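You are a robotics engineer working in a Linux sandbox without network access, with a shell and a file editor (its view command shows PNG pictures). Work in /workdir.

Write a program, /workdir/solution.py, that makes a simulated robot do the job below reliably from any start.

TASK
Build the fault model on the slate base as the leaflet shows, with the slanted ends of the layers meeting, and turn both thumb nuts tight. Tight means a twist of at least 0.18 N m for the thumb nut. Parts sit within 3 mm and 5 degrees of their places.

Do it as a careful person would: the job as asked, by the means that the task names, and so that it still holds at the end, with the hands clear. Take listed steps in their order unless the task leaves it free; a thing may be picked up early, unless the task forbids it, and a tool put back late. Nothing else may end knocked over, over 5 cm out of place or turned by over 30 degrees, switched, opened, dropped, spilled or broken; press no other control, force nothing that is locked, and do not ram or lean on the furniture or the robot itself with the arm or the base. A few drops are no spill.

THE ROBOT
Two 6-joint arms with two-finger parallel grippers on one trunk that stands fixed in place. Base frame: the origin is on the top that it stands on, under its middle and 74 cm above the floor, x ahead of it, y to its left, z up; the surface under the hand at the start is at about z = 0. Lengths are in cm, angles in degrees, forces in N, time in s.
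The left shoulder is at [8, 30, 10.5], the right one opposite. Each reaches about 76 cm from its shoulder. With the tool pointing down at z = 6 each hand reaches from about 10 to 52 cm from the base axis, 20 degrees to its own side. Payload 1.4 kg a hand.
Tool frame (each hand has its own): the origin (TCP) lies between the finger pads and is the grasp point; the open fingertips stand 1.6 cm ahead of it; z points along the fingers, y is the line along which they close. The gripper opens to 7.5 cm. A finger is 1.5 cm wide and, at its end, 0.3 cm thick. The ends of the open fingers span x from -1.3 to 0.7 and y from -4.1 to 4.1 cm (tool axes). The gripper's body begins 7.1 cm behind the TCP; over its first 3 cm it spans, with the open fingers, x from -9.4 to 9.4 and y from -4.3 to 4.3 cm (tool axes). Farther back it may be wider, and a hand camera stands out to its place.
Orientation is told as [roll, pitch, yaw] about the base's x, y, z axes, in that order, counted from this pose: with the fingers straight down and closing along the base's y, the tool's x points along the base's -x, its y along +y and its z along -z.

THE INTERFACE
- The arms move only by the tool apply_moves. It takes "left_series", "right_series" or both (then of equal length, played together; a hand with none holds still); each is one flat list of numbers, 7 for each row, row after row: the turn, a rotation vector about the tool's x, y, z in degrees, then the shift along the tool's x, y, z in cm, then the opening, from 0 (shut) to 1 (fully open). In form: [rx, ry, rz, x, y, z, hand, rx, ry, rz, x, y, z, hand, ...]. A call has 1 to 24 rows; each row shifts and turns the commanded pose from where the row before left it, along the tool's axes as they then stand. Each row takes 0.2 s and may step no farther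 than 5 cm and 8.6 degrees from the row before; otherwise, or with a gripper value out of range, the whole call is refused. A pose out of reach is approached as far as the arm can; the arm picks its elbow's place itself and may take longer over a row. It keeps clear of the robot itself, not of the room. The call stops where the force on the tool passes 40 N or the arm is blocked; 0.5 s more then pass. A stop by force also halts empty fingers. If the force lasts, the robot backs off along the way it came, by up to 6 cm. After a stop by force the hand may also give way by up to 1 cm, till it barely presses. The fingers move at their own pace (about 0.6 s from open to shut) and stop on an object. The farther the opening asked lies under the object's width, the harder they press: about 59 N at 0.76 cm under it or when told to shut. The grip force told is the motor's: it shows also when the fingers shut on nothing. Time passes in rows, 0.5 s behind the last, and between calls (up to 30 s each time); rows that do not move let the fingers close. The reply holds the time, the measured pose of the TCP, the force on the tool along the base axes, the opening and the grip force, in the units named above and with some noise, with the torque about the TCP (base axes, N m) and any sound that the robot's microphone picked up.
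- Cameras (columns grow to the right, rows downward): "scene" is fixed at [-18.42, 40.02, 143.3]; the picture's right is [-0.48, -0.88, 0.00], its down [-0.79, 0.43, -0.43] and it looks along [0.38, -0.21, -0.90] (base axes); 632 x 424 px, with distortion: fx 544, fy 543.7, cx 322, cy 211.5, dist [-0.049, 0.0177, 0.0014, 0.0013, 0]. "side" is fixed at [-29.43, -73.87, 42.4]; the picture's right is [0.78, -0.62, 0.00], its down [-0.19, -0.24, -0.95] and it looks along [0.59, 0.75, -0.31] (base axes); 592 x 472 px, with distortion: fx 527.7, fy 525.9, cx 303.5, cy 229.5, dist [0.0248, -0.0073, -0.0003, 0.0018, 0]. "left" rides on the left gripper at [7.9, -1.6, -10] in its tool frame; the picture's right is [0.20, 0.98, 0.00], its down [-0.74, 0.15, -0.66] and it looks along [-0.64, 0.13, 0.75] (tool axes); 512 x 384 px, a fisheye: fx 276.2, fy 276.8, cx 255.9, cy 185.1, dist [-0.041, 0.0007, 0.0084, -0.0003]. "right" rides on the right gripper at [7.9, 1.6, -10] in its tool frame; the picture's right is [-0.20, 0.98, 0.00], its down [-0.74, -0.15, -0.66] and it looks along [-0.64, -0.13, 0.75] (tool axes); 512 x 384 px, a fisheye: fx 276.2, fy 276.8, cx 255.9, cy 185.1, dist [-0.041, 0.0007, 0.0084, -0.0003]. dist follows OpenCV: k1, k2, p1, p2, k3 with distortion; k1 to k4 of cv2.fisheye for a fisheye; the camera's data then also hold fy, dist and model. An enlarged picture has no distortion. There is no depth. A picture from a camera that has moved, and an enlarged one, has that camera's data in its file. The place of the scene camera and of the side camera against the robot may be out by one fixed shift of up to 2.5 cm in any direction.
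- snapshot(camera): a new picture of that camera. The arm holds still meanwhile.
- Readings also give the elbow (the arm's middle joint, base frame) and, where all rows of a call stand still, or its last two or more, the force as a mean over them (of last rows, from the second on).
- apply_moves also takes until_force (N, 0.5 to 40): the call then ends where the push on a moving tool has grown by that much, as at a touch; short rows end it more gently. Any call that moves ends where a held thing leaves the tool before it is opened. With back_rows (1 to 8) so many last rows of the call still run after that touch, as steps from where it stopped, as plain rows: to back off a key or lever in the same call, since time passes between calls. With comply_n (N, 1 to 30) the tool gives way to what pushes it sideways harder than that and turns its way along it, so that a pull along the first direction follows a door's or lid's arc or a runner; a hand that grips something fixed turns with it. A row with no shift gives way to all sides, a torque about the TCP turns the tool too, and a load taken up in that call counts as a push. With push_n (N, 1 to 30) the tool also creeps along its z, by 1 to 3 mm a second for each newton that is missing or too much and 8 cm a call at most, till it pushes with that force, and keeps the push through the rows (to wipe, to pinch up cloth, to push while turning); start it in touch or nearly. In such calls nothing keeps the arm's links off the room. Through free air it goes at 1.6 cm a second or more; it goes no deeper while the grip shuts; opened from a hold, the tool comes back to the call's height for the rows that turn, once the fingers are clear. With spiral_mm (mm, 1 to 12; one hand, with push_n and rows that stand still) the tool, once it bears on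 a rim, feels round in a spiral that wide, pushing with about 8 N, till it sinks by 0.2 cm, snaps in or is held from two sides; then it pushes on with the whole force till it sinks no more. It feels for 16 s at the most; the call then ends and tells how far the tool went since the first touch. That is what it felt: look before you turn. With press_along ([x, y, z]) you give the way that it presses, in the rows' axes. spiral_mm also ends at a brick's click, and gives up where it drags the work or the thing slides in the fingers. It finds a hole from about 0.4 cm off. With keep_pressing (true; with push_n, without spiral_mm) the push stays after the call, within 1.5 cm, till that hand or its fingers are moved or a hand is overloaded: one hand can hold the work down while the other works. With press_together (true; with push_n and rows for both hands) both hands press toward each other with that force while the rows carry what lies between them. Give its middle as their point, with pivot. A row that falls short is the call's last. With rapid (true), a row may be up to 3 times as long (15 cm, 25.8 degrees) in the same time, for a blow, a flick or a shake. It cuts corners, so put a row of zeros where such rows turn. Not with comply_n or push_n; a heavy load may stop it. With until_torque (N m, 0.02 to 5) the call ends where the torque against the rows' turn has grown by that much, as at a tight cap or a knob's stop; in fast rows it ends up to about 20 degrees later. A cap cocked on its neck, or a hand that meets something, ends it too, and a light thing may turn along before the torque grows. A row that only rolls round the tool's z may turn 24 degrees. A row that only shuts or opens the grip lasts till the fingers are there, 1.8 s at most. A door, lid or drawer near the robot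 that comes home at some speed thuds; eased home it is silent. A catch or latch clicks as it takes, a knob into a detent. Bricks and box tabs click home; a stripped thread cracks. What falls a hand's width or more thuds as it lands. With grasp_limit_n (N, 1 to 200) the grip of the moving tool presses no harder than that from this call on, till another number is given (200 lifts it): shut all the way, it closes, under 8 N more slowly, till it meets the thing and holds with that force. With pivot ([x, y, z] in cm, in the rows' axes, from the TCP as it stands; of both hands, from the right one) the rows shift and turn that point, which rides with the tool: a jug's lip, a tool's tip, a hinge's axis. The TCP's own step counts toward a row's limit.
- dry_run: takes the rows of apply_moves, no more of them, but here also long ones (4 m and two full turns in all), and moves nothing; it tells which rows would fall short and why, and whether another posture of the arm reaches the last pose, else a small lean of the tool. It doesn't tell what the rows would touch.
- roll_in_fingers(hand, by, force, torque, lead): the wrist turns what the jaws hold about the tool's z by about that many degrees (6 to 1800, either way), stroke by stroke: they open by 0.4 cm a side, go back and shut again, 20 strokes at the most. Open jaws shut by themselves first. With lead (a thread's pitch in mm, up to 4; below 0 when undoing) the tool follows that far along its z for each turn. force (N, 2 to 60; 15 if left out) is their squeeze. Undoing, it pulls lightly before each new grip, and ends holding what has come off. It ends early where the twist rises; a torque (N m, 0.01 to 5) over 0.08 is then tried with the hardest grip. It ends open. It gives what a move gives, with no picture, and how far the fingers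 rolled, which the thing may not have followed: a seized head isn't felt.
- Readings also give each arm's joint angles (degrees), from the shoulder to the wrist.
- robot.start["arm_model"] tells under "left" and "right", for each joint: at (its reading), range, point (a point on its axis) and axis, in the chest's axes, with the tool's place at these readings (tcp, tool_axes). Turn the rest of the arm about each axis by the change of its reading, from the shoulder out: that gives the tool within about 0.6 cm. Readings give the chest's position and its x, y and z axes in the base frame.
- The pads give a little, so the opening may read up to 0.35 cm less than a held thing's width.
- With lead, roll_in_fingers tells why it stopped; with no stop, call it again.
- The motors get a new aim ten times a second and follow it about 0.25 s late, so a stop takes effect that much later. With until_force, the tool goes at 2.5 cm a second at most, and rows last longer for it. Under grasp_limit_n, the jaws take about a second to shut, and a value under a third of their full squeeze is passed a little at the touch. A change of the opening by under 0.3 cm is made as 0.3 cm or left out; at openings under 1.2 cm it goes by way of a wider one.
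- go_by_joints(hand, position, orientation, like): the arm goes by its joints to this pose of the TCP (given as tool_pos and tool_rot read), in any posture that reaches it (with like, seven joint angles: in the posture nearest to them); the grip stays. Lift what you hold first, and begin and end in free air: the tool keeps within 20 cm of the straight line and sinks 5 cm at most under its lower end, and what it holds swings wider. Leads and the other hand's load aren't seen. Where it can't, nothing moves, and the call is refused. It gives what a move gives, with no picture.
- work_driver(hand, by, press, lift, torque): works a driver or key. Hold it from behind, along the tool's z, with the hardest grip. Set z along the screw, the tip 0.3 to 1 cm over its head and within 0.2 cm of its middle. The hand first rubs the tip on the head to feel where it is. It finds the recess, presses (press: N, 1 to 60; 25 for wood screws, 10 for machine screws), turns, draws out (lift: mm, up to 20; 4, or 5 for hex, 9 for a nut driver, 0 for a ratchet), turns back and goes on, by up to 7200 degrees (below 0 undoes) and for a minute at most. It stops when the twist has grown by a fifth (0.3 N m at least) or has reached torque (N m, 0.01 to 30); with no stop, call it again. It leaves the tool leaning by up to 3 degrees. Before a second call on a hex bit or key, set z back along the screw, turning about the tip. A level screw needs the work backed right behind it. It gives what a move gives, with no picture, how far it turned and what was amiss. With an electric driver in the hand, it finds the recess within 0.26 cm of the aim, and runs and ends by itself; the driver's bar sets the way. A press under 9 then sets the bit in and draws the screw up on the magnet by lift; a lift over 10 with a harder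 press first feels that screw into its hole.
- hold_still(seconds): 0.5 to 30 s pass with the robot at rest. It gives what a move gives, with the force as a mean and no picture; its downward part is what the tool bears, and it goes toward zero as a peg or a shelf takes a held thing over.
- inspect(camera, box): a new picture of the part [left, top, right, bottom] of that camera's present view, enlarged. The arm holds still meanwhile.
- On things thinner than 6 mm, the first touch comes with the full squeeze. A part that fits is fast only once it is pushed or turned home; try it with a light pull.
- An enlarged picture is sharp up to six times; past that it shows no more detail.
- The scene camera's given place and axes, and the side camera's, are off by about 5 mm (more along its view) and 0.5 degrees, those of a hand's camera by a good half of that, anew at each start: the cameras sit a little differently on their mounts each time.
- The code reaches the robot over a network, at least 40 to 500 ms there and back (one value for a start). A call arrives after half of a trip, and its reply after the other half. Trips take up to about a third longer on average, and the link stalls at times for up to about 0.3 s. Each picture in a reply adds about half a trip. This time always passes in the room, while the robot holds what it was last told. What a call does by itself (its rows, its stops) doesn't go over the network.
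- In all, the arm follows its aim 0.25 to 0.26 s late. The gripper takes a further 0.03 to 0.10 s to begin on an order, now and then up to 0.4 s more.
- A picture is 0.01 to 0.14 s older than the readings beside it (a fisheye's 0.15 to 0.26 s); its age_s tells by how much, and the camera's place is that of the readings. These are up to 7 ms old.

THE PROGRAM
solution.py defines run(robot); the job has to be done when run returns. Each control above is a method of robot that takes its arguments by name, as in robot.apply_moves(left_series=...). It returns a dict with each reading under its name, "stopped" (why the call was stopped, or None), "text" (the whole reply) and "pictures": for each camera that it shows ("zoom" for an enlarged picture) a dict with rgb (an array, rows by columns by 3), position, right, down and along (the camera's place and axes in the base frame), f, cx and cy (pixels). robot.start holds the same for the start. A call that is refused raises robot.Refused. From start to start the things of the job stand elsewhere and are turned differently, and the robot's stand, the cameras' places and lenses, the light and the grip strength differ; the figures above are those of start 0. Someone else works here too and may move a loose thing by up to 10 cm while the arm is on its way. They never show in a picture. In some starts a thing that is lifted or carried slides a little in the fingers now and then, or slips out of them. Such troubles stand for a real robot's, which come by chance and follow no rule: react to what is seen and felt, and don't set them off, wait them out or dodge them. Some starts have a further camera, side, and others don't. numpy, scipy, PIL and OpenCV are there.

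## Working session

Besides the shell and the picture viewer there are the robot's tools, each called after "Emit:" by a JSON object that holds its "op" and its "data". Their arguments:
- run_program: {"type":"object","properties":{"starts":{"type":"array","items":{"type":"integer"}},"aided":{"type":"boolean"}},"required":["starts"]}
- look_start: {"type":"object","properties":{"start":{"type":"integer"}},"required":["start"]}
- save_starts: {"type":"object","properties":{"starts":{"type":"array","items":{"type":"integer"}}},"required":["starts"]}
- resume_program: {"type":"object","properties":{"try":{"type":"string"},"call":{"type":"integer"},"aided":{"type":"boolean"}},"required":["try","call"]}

Start 0 reads:
time_s: 0.0
left_tool_pos: [39.71, 29.61, 11.8]
left_tool_rot: [-0.3, 0.8, -0.1]
left_force: [-0.1, 0.3, 0.2]
left_wrist_torque: [0.0, -0.01, 0.01]
left_opening: 7.5
left_gripper_force: 0.1
left_joint angles: [0.5, 25.2, 0.0, 75.4, 80.2, 89.7, 0.4]
left_elbow: [19.3, 29.9, 34.41]
right_tool_pos: [39.24, -29.66, 12.37]
right_tool_rot: [0.2, 2.3, -0.1]
right_force: [-0.3, -0.2, -0.5]
right_wrist_torque: [-0.01, -0.01, 0.0]
right_opening: 7.5
right_gripper_force: 0.2
right_joint angles: [0.4, 25.7, 0.0, 73.7, 82.9, 89.8, 0.5]
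right_elbow: [19.4, -29.9, 34.31]
chest position: [0.0, 0.0, 10.51]
chest axes: [[1.0, 0.0, 0.0], [0.0, 1.0, 0.0], [0.0, 0.0, 1.0]]
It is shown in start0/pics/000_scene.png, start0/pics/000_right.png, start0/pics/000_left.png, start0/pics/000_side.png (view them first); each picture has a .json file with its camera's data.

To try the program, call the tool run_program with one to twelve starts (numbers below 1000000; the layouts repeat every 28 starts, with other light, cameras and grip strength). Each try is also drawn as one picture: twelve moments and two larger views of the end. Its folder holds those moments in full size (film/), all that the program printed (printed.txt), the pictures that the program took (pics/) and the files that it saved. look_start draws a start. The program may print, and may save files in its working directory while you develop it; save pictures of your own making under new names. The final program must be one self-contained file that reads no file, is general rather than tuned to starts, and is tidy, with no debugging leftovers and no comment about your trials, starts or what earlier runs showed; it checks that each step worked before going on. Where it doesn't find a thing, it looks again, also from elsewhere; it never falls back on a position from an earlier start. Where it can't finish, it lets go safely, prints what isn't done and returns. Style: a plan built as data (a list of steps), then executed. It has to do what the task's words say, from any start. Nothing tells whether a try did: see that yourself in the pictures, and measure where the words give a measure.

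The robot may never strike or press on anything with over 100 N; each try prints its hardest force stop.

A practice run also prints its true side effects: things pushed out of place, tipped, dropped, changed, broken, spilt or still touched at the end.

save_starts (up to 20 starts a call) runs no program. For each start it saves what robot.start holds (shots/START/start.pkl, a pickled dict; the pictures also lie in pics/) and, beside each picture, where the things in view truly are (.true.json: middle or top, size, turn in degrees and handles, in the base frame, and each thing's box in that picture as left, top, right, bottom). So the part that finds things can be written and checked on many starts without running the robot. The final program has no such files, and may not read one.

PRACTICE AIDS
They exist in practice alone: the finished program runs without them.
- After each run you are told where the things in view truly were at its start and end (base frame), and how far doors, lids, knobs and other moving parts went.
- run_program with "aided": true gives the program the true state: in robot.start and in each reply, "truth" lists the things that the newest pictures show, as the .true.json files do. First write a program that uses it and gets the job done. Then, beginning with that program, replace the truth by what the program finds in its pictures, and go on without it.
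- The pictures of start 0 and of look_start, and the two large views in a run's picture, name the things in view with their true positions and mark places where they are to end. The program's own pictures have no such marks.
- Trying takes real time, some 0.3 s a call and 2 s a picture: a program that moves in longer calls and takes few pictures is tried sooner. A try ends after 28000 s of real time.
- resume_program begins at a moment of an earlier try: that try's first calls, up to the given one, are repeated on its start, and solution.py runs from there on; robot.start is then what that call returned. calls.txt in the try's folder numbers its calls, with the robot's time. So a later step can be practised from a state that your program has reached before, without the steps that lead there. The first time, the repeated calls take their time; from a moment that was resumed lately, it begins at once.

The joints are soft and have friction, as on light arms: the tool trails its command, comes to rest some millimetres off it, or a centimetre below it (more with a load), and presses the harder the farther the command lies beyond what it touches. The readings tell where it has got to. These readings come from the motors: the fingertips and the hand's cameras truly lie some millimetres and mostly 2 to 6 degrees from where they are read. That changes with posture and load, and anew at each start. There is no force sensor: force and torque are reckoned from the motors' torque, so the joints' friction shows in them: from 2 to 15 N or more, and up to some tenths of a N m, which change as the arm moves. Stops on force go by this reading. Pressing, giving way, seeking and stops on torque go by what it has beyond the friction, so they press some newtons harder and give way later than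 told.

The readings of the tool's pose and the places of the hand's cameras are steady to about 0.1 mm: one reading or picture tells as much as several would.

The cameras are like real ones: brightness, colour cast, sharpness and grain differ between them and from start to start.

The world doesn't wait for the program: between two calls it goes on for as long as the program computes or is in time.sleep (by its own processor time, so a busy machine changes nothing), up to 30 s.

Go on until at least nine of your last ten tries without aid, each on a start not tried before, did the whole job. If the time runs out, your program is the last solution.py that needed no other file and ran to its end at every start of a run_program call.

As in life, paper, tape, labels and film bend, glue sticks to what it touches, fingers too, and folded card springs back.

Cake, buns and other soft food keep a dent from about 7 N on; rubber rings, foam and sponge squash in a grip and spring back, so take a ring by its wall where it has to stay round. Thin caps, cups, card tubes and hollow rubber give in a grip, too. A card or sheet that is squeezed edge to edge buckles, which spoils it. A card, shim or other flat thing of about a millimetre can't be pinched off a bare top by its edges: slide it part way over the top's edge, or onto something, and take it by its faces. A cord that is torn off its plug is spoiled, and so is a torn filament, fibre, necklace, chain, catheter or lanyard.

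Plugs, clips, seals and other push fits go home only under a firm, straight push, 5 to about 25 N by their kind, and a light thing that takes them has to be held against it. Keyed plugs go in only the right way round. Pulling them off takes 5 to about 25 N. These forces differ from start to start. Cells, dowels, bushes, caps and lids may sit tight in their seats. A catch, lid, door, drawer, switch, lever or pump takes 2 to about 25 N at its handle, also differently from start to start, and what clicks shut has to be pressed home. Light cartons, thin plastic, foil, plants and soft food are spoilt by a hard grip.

```bash
cd /workdir; ls -laR . | head -50; cat start0/pics/*.json; nproc; free -g; python3 -c "import cv2, scipy, numpy; print(cv2.__version__, scipy.__version__, numpy.__version__)"; pip list 2>/dev/null
```

```text
.:
total 16
drwxr-xr-x  4 agent agent 4096 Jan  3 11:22 .
drwxr-xr-x 22 root  root  4096 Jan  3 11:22 ..
drwxr-xr-x  2 agent agent 4096 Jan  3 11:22 pics
drwxr-xr-x  3 agent agent 4096 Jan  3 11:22 start0

./pics:
total 8
drwxr-xr-x 2 agent agent 4096 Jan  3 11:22 .
drwxr-xr-x 4 agent agent 4096 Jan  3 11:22 ..

./start0:
total 12
drwxr-xr-x 3 agent agent 4096 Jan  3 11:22 .
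drwxr-xr-x 4 agent agent 4096 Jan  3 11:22 ..
drwxr-xr-x 2 agent agent 4096 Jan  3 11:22 pics

./start0/pics:
total 1392
drwxr-xr-x 2 agent agent   4096 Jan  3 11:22 .
drwxr-xr-x 3 agent agent   4096 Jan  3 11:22 ..
-rw-r--r-- 1 agent agent    272 Jan  1  1970 000_left.json
-rw-r--r-- 1 agent agent 265578 Jan  1  1970 000_left.png
-rw-r--r-- 1 agent agent    273 Jan  1  1970 000_right.json
-rw-r--r-- 1 agent agent 293595 Jan  1  1970 000_right.png
-rw-r--r-- 1 agent agent    274 Jan  1  1970 000_scene.json
-rw-r--r-- 1 agent agent 369506 Jan  1  1970 000_scene.png
-rw-r--r-- 1 agent agent    275 Jan  1  1970 000_side.json
-rw-r--r-- 1 agent agent 464351 Jan  1  1970 000_side.png
{"position": [32.01, 27.93, 21.92], "right": [-0.2032, 0.9791, -0.0038], "down": [0.7473, 0.1576, 0.6456], "along": [0.6327, 0.1283, -0.7637], "f": 276.2, "cx": 255.9, "cy": 185.1, "fy": 276.8, "dist": [-0.041, 0.0007, 0.0084, -0.0003], "model": "fisheye", "age_s": 0.184}{"position": [31.89, -28.13, 22.76], "right": [0.2022, 0.9794, -0.0049], "down": [0.7641, -0.1547, 0.6263], "along": [0.6126, -0.1303, -0.7796], "f": 276.2, "cx": 255.9, "cy": 185.1, "fy": 276.8, "dist": [-0.041, 0.0007, 0.0084, -0.0003], "model": "fisheye", "age_s": 0.19}{"position": [-18.42, 40.02, 143.3], "right": [-0.4817, -0.8763, 0.0], "down": [-0.7909, 0.4347, -0.4307], "along": [0.3774, -0.2074, -0.9025], "f": 544.0, "cx": 322.0, "cy": 211.5, "fy": 543.7, "dist": [-0.049, 0.0177, 0.0014, 0.0013, 0], "model": "radial", "age_s": 0.043}{"position": [-29.43, -73.87, 42.4], "right": [0.7848, -0.6198, 0.0], "down": [-0.1931, -0.2445, -0.9502], "along": [0.5889, 0.7457, -0.3116], "f": 527.7, "cx": 303.5, "cy": 229.5, "fy": 525.9, "dist": [0.0248, -0.0073, -0.0003, 0.0018, 0], "model": "radial", "age_s": 0.051}2
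               total        used        free      shared  buff/cache   available
Mem:               3           0           3           0           0           3
Swap:              0           0           0
4.12.0 1.16.1 2.3.5
```

View /workdir/start0/pics/000_scene.png

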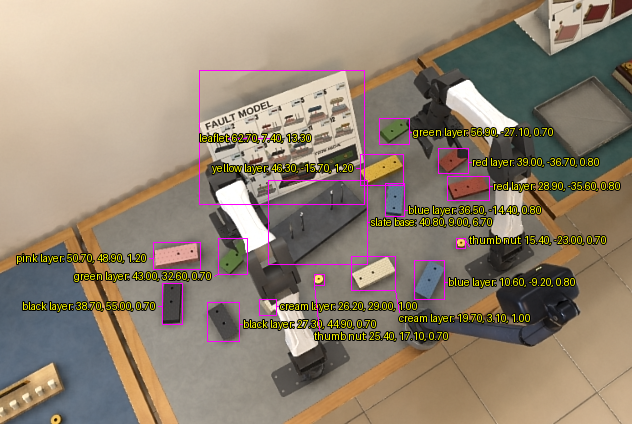

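View /workdir/start0/pics/000_right.png

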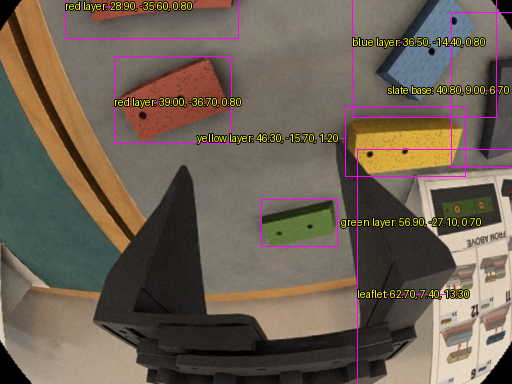

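View /workdir/start0/pics/000_left.png

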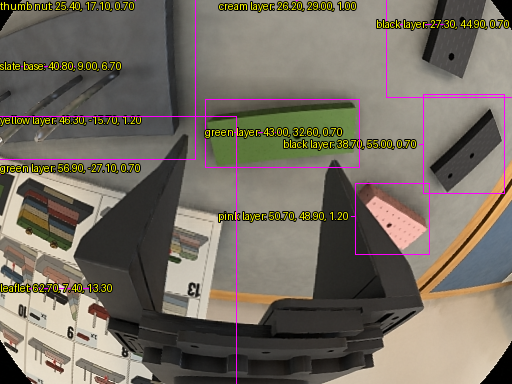

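View /workdir/start0/pics/000_side.png

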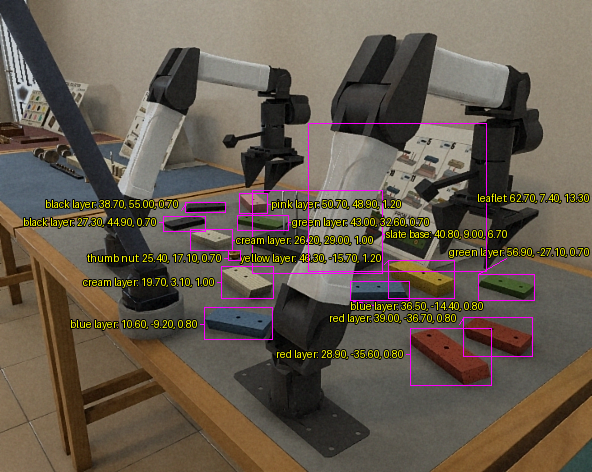

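Emit:
{"op": "save_starts", "data": {"starts": [0,1,2,3,4,5,6,7,8,9,10,11,12,13,14,15,16,17,18,19]}}

```text
shots/0: start.pkl, pics/000_scene.true.json, pics/000_right.true.json, pics/000_left.true.json, pics/000_side.true.json
shots/1: start.pkl, pics/000_scene.true.json, pics/000_right.true.json, pics/000_left.true.json, pics/000_side.true.json
shots/2: start.pkl, pics/000_scene.true.json, pics/000_right.true.json, pics/000_left.true.json, pics/000_side.true.json
shots/3: start.pkl, pics/000_scene.true.json, pics/000_right.true.json, pics/000_left.true.json, pics/000_side.true.json
shots/4: start.pkl, pics/000_scene.true.json, pics/000_right.true.json, pics/000_left.true.json, pics/000_side.true.json
shots/5: start.pkl, pics/000_scene.true.json, pics/000_right.true.json, pics/000_left.true.json, pics/000_side.true.json
shots/6: start.pkl, pics/000_scene.true.json, pics/000_right.true.json, pics/000_left.true.json, pics/000_side.true.json
shots/7: start.pkl, pics/000_scene.true.json, pics/000_right.true.json, pics/000_left.true.json, pics/000_side.true.json
shots/8: start.pkl, pics/000_scene.true.json, pics/000_right.true.json, pics/000_left.true.json, pics/000_side.true.json
shots/9: start.pkl, pics/000_scene.true.json, pics/000_right.true.json, pics/000_left.true.json, pics/000_side.true.json
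shots/10: start.pkl, pics/000_scene.true.json, pics/000_right.true.json, pics/000_left.true.json, pics/000_side.true.json
shots/11: start.pkl, pics/000_scene.true.json, pics/000_right.true.json, pics/000_left.true.json, pics/000_side.true.json
shots/12: start.pkl, pics/000_scene.true.json, pics/000_right.true.json, pics/000_left.true.json, pics/000_side.true.json
shots/13: start.pkl, pics/000_scene.true.json, pics/000_right.true.json, pics/000_left.true.json, pics/000_side.true.json
shots/14: start.pkl, pics/000_scene.true.json, pics/000_right.true.json, pics/000_left.true.json, pics/000_side.true.json
shots/15: start.pkl, pics/000_scene.true.json, pics/000_right.true.json, pics/000_left.true.json, pics/000_side.true.json
shots/16: start.pkl, pics/000_scene.true.json, pics/000_right.true.json, pics/000_left.true.json, pics/000_side.true.json
shots/17: start.pkl, pics/000_scene.true.json, pics/000_right.true.json, pics/000_left.true.json, pics/000_side.true.json
shots/18: start.pkl, pics/000_scene.true.json, pics/000_right.true.json, pics/000_left.true.json, pics/000_side.true.json
shots/19: start.pkl, pics/000_scene.true.json, pics/000_right.true.json, pics/000_left.true.json, pics/000_side.true.json
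```

Emit:
{"op": "look_start", "data": {"start": 1}}

```text
time_s: 0.0
left_tool_pos: [39.75, 29.62, 12.41]
left_tool_rot: [-0.2, 0.7, -0.1]
left_force: [0.3, -0.6, 0.8]
left_wrist_torque: [0.01, 0.01, -0.01]
left_opening: 7.49
left_gripper_force: 0.0
left_joint angles: [0.5, 25.3, 0.0, 73.8, 81.5, 89.8, 0.4]
left_elbow: [19.29, 29.91, 34.41]
right_tool_pos: [30.39, -29.66, 12.51]
right_tool_rot: [0.3, 1.1, 0.1]
right_force: [0.2, 0.2, 0.4]
right_wrist_torque: [0.03, 0.01, -0.01]
right_opening: 7.49
right_gripper_force: 0.0
right_joint angles: [0.5, 4.4, 0.0, 100.1, 76.5, 89.7, 0.4]
right_elbow: [9.99, -30.0, 36.8]
chest position: [-0.0, 0.0, 10.5]
chest axes: [[1.0, 0.0, 0.0], [0.0, 1.0, 0.0], [0.0, 0.0, 1.0]]
pictures: runs/002_start1/pics/000_scene.png, runs/002_start1/pics/000_right.png, runs/002_start1/pics/000_left.png, runs/002_start1/pics/000_side.png
```

```bash
cd /workdir; ls -R shots/0 runs; cat shots/0/pics/000_scene.true.json; echo; python3 -c "
import pickle
d=pickle.load(open('shots/0/start.pkl','rb'))
for k,v in d.items():
    if k=='pictures':
        for c,p in v.items(): print(c,{a:(b.shape if a=='rgb' else b) for a,b in p.items()})
    else: print(k,v)
"
```

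```text
runs:
002_start1

runs/002_start1:
pics

runs/002_start1/pics:
000_left.json
000_left.png
000_right.json
000_right.png
000_scene.json
000_scene.png
000_side.json
000_side.png

shots/0:
pics
start.pkl

shots/0/pics:
000_left.json
000_left.png
000_left.true.json
000_right.json
000_right.png
000_right.true.json
000_scene.json
000_scene.png
000_scene.true.json
000_side.json
000_side.png
000_side.true.json
{"time_s": 0.0, "things": [{"name": "slate base", "centre": [40.8, 9.0, 6.7], "size": [27.0, 12.0, 13.4], "yaw": 100.0, "tilt": 0, "foot_top_z": [0.0, 13.4], "box": [268, 180, 367, 264]}, {"name": "pink layer", "centre": [50.7, 48.9, 1.2], "size": [12.8, 4.6, 2.4], "yaw": 72.0, "tilt": 0, "foot_top_z": [0.0, 2.4], "box": [153, 242, 200, 269]}, {"name": "red layer", "centre": [28.9, -35.6, 0.8], "size": [11.7, 4.6, 1.6], "yaw": -102.0, "tilt": 0, "foot_top_z": [0.0, 1.6], "box": [447, 176, 489, 200]}, {"name": "black layer", "centre": [38.7, 55.0, 0.7], "size": [10.9, 4.6, 1.3], "yaw": 155.0, "tilt": 0, "foot_top_z": [0.0, 1.3], "box": [162, 283, 182, 324]}, {"name": "blue layer", "centre": [36.5, -14.4, 0.8], "size": [10.3, 4.6, 1.6], "yaw": -37.0, "tilt": 0, "foot_top_z": [0.0, 1.6], "box": [385, 183, 404, 216]}, {"name": "cream layer", "centre": [26.2, 29.0, 1.0], "size": [9.6, 4.6, 2.0], "yaw": 100.0, "tilt": 0, "foot_top_z": [0.0, 2.0], "box": [259, 299, 276, 315]}, {"name": "green layer", "centre": [56.9, -27.1, 0.7], "size": [8.6, 4.6, 1.3], "yaw": 99.0, "tilt": 0, "foot_top_z": [0.0, 1.3], "box": [379, 118, 409, 144]}, {"name": "red layer", "centre": [39.0, -36.7, 0.8], "size": [8.8, 4.6, 1.6], "yaw": -81.0, "tilt": 0, "foot_top_z": [0.0, 1.6], "box": [438, 148, 468, 173]}, {"name": "black layer", "centre": [27.3, 44.9, 0.7], "size": [9.4, 4.6, 1.3], "yaw": 4.0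, "tilt": 0, "foot_top_z": [0.0, 1.3], "box": [207, 302, 239, 341]}, {"name": "blue layer", "centre": [10.6, -9.2, 0.8], "size": [10.1, 4.6, 1.6], "yaw": -58.0, "tilt": 0, "foot_top_z": [0.0, 1.6], "box": [414, 260, 444, 299]}, {"name": "cream layer", "centre": [19.7, 3.1, 1.0], "size": [11.1, 4.6, 2.0], "yaw": 88.0, "tilt": 0, "foot_top_z": [0.0, 2.0], "box": [351, 256, 395, 290]}, {"name": "yellow layer", "centre": [46.3, -15.7, 1.2], "size": [12.2, 4.6, 2.4], "yaw": -91.0, "tilt": 0, "foot_top_z": [0.0, 2.4], "box": [360, 154, 403, 185]}, {"name": "green layer", "centre": [43.0, 32.6, 0.7], "size": [12.8, 4.6, 1.3], "yaw": 110.0, "tilt": 0, "foot_top_z": [0.0, 1.3], "box": [218, 238, 247, 274]}, {"name": "thumb nut", "centre": [25.4, 17.1, 0.7], "size": [2.6, 2.6, 1.4], "yaw": -114.0, "tilt": 0, "foot_top_z": [0.0, 1.5], "box": [314, 274, 324, 285]}, {"name": "thumb nut", "centre": [15.4, -23.0, 0.7], "size": [2.6, 2.6, 1.4], "yaw": -7.0, "tilt": 0, "foot_top_z": [0.0, 1.5], "box": [456, 238, 465, 248]}, {"name": "leaflet", "centre": [62.7, 7.4, 13.3], "size": [42.0, 19.3, 26.5], "yaw": -94.0, "tilt": 0, "foot_top_z": [0.0, 26.5], "box": [199, 70, 364, 204]}]}
stopped None
text time_s: 0.0
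left_tool_pos: [39.71, 29.61, 11.8]
left_tool_rot: [-0.3, 0.8, -0.1]
left_force: [-0.1, 0.3, 0.2]
left_wrist_torque: [0.0, -0.01, 0.01]
left_opening: 7.5
left_gripper_force: 0.1
left_joint angles: [0.5, 25.2, 0.0, 75.4, 80.2, 89.7, 0.4]
left_elbow: [19.3, 29.9, 34.41]
right_tool_pos: [39.24, -29.66, 12.37]
right_tool_rot: [0.2, 2.3, -0.1]
right_force: [-0.3, -0.2, -0.5]
right_wrist_torque: [-0.01, -0.01, 0.0]
right_opening: 7.5
right_gripper_force: 0.2
right_joint angles: [0.4, 25.7, 0.0, 73.7, 82.9, 89.8, 0.5]
right_elbow: [19.4, -29.9, 34.31]
chest position: [0.0, 0.0, 10.51]
chest axes: [[1.0, 0.0, 0.0], [0.0, 1.0, 0.0], [0.0, 0.0, 1.0]]
time_s 0.0
left_tool_pos [39.71, 29.61, 11.8]
left_tool_rot [-0.3, 0.8, -0.1]
left_force [-0.1, 0.3, 0.2]
left_wrist_torque [0.0, -0.01, 0.01]
left_opening 7.5
left_gripper_force 0.1
left_joint angles [0.5, 25.2, 0.0, 75.4, 80.2, 89.7, 0.4]
left_elbow [19.3, 29.9, 34.41]
right_tool_pos [39.24, -29.66, 12.37]
right_tool_rot [0.2, 2.3, -0.1]
right_force [-0.3, -0.2, -0.5]
right_wrist_torque [-0.01, -0.01, 0.0]
right_opening 7.5
right_gripper_force 0.2
right_joint angles [0.4, 25.7, 0.0, 73.7, 82.9, 89.8, 0.5]
right_elbow [19.4, -29.9, 34.31]
chest position [0.0, 0.0, 10.51]
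chest axes [[1.0, 0.0, 0.0], [0.0, 1.0, 0.0], [0.0, 0.0, 1.0]]
scene {'position': array([-18.42,  40.02, 143.3 ]), 'right': array([-0.4817, -0.8763,  0.    ]), 'down': array([-0.7909,  0.4347, -0.4307]), 'along': array([ 0.3774, -0.2074, -0.9025]), 'f': 544.0, 'cx': 322.0, 'cy': 211.5, 'fy': 543.7, 'dist': array([-0.049 ,  0.0177,  0.0014,  0.0013,  0.    ]), 'model': 'radial', 'age_s': 0.043, 'rgb': (424, 632, 3)}
right {'position': array([ 31.89, -28.13,  22.76]), 'right': array([ 0.2022,  0.9794, -0.0049]), 'down': array([ 0.7641, -0.1547,  0.6263]), 'along': array([ 0.6126, -0.1303, -0.7796]), 'f': 276.2, 'cx': 255.9, 'cy': 185.1, 'fy': 276.8, 'dist': array([-0.041 ,  0.0007,  0.0084, -0.0003]), 'model': 'fisheye', 'age_s': 0.19, 'rgb': (384, 512, 3)}
left {'position': array([32.01, 27.93, 21.92]), 'right': array([-0.2032,  0.9791, -0.0038]), 'down': array([0.7473, 0.1576, 0.6456]), 'along': array([ 0.6327,  0.1283, -0.7637]), 'f': 276.2, 'cx': 255.9, 'cy': 185.1, 'fy': 276.8, 'dist': array([-0.041 ,  0.0007,  0.0084, -0.0003]), 'model': 'fisheye', 'age_s': 0.184, 'rgb': (384, 512, 3)}
side {'position': array([-29.43, -73.87,  42.4 ]), 'right': array([ 0.7848, -0.6198,  0.    ]), 'down': array([-0.1931, -0.2445, -0.9502]), 'along': array([ 0.5889,  0.7457, -0.3116]), 'f': 527.7, 'cx': 303.5, 'cy': 229.5, 'fy': 525.9, 'dist': array([ 0.0248, -0.0073, -0.0003,  0.0018,  0.    ]), 'model': 'radial', 'age_s': 0.051, 'rgb': (472, 592, 3)}
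arm_model {'left': {'at': [0.48, 25.25, 0.01, 75.39, 80.16, 89.67, 0.39], 'range': [[-148.0, 173.0], [-88.0, 118.0], [0.0, 0.0], [2.0, 175.0], [-88.0, 88.0], [2.0, 178.0], [-118.0, 118.0]], 'point': [[6.0, 30.0, -4.09], [8.0, 29.98, 0.0], [8.0, 29.98, 0.0], [19.26, 29.89, 23.88], [44.45, 29.68, 25.26], [48.29, 29.65, 17.8], [44.29, 29.66, 14.33]], 'axis': [[0.0, 0.0, -1.0], [0.0083, 1.0, 0.0], [0.0, 0.0, 0.0], [0.0083, 1.0, 0.0], [0.0083, 1.0, 0.0], [0.9999, -0.0083, -0.0138], [0.0139, 0.0056, 0.9999]], 'slides': [False, False, False, False, False, False, False], 'tcp': [39.71, 29.6, 1.29], 'tool_axes': [[-0.9999, 0.0015, 0.0138], [0.0014, 1.0, -0.0056], [-0.0139, -0.0056, -0.9999]]}, 'right': {'at': [0.44, 25.69, 0.0, 73.74, 82.87, 89.75, 0.5], 'range': [[-148.0, 173.0], [-88.0, 118.0], [0.0, 0.0], [2.0, 175.0], [-88.0, 88.0], [2.0, 178.0], [-118.0, 118.0]], 'point': [[6.0, -30.0, -4.09], [8.0, -29.98, 0.0], [8.0, -29.98, 0.0], [19.44, -29.9, 23.79], [44.59, -29.7, 25.7], [48.24, -29.68, 18.15], [44.16, -29.69, 14.78]], 'axis': [[0.0, 0.0, 1.0], [-0.0076, 1.0, 0.0], [0.0, 0.0, 0.0], [-0.0076, 1.0, 0.0], [-0.0076, 1.0, 0.0], [-0.9992, -0.0076, 0.0401], [-0.0401, 0.004, -0.9992]], 'slides': [False, False, False, False, False, False, False], 'tcp': [39.23, -29.64, 1.87], 'tool_axes': [[-0.9992, 0.0011, 0.0401], [0.0013, 1.0, 0.004], [-0.0401, 0.004, -0.9992]]}}
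```

Emit:
{"op": "save_starts", "data": {"starts": [20,21,22,23,24,25,26,27]}}

```text
shots/20: start.pkl, pics/000_scene.true.json, pics/000_right.true.json, pics/000_left.true.json, pics/000_side.true.json
shots/21: start.pkl, pics/000_scene.true.json, pics/000_right.true.json, pics/000_left.true.json, pics/000_side.true.json
shots/22: start.pkl, pics/000_scene.true.json, pics/000_right.true.json, pics/000_left.true.json, pics/000_side.true.json
shots/23: start.pkl, pics/000_scene.true.json, pics/000_right.true.json, pics/000_left.true.json, pics/000_side.true.json
shots/24: start.pkl, pics/000_scene.true.json, pics/000_right.true.json, pics/000_left.true.json, pics/000_side.true.json
shots/25: start.pkl, pics/000_scene.true.json, pics/000_right.true.json, pics/000_left.true.json, pics/000_side.true.json
shots/26: start.pkl, pics/000_scene.true.json, pics/000_right.true.json, pics/000_left.true.json, pics/000_side.true.json
shots/27: start.pkl, pics/000_scene.true.json, pics/000_right.true.json, pics/000_left.true.json, pics/000_side.true.json
```

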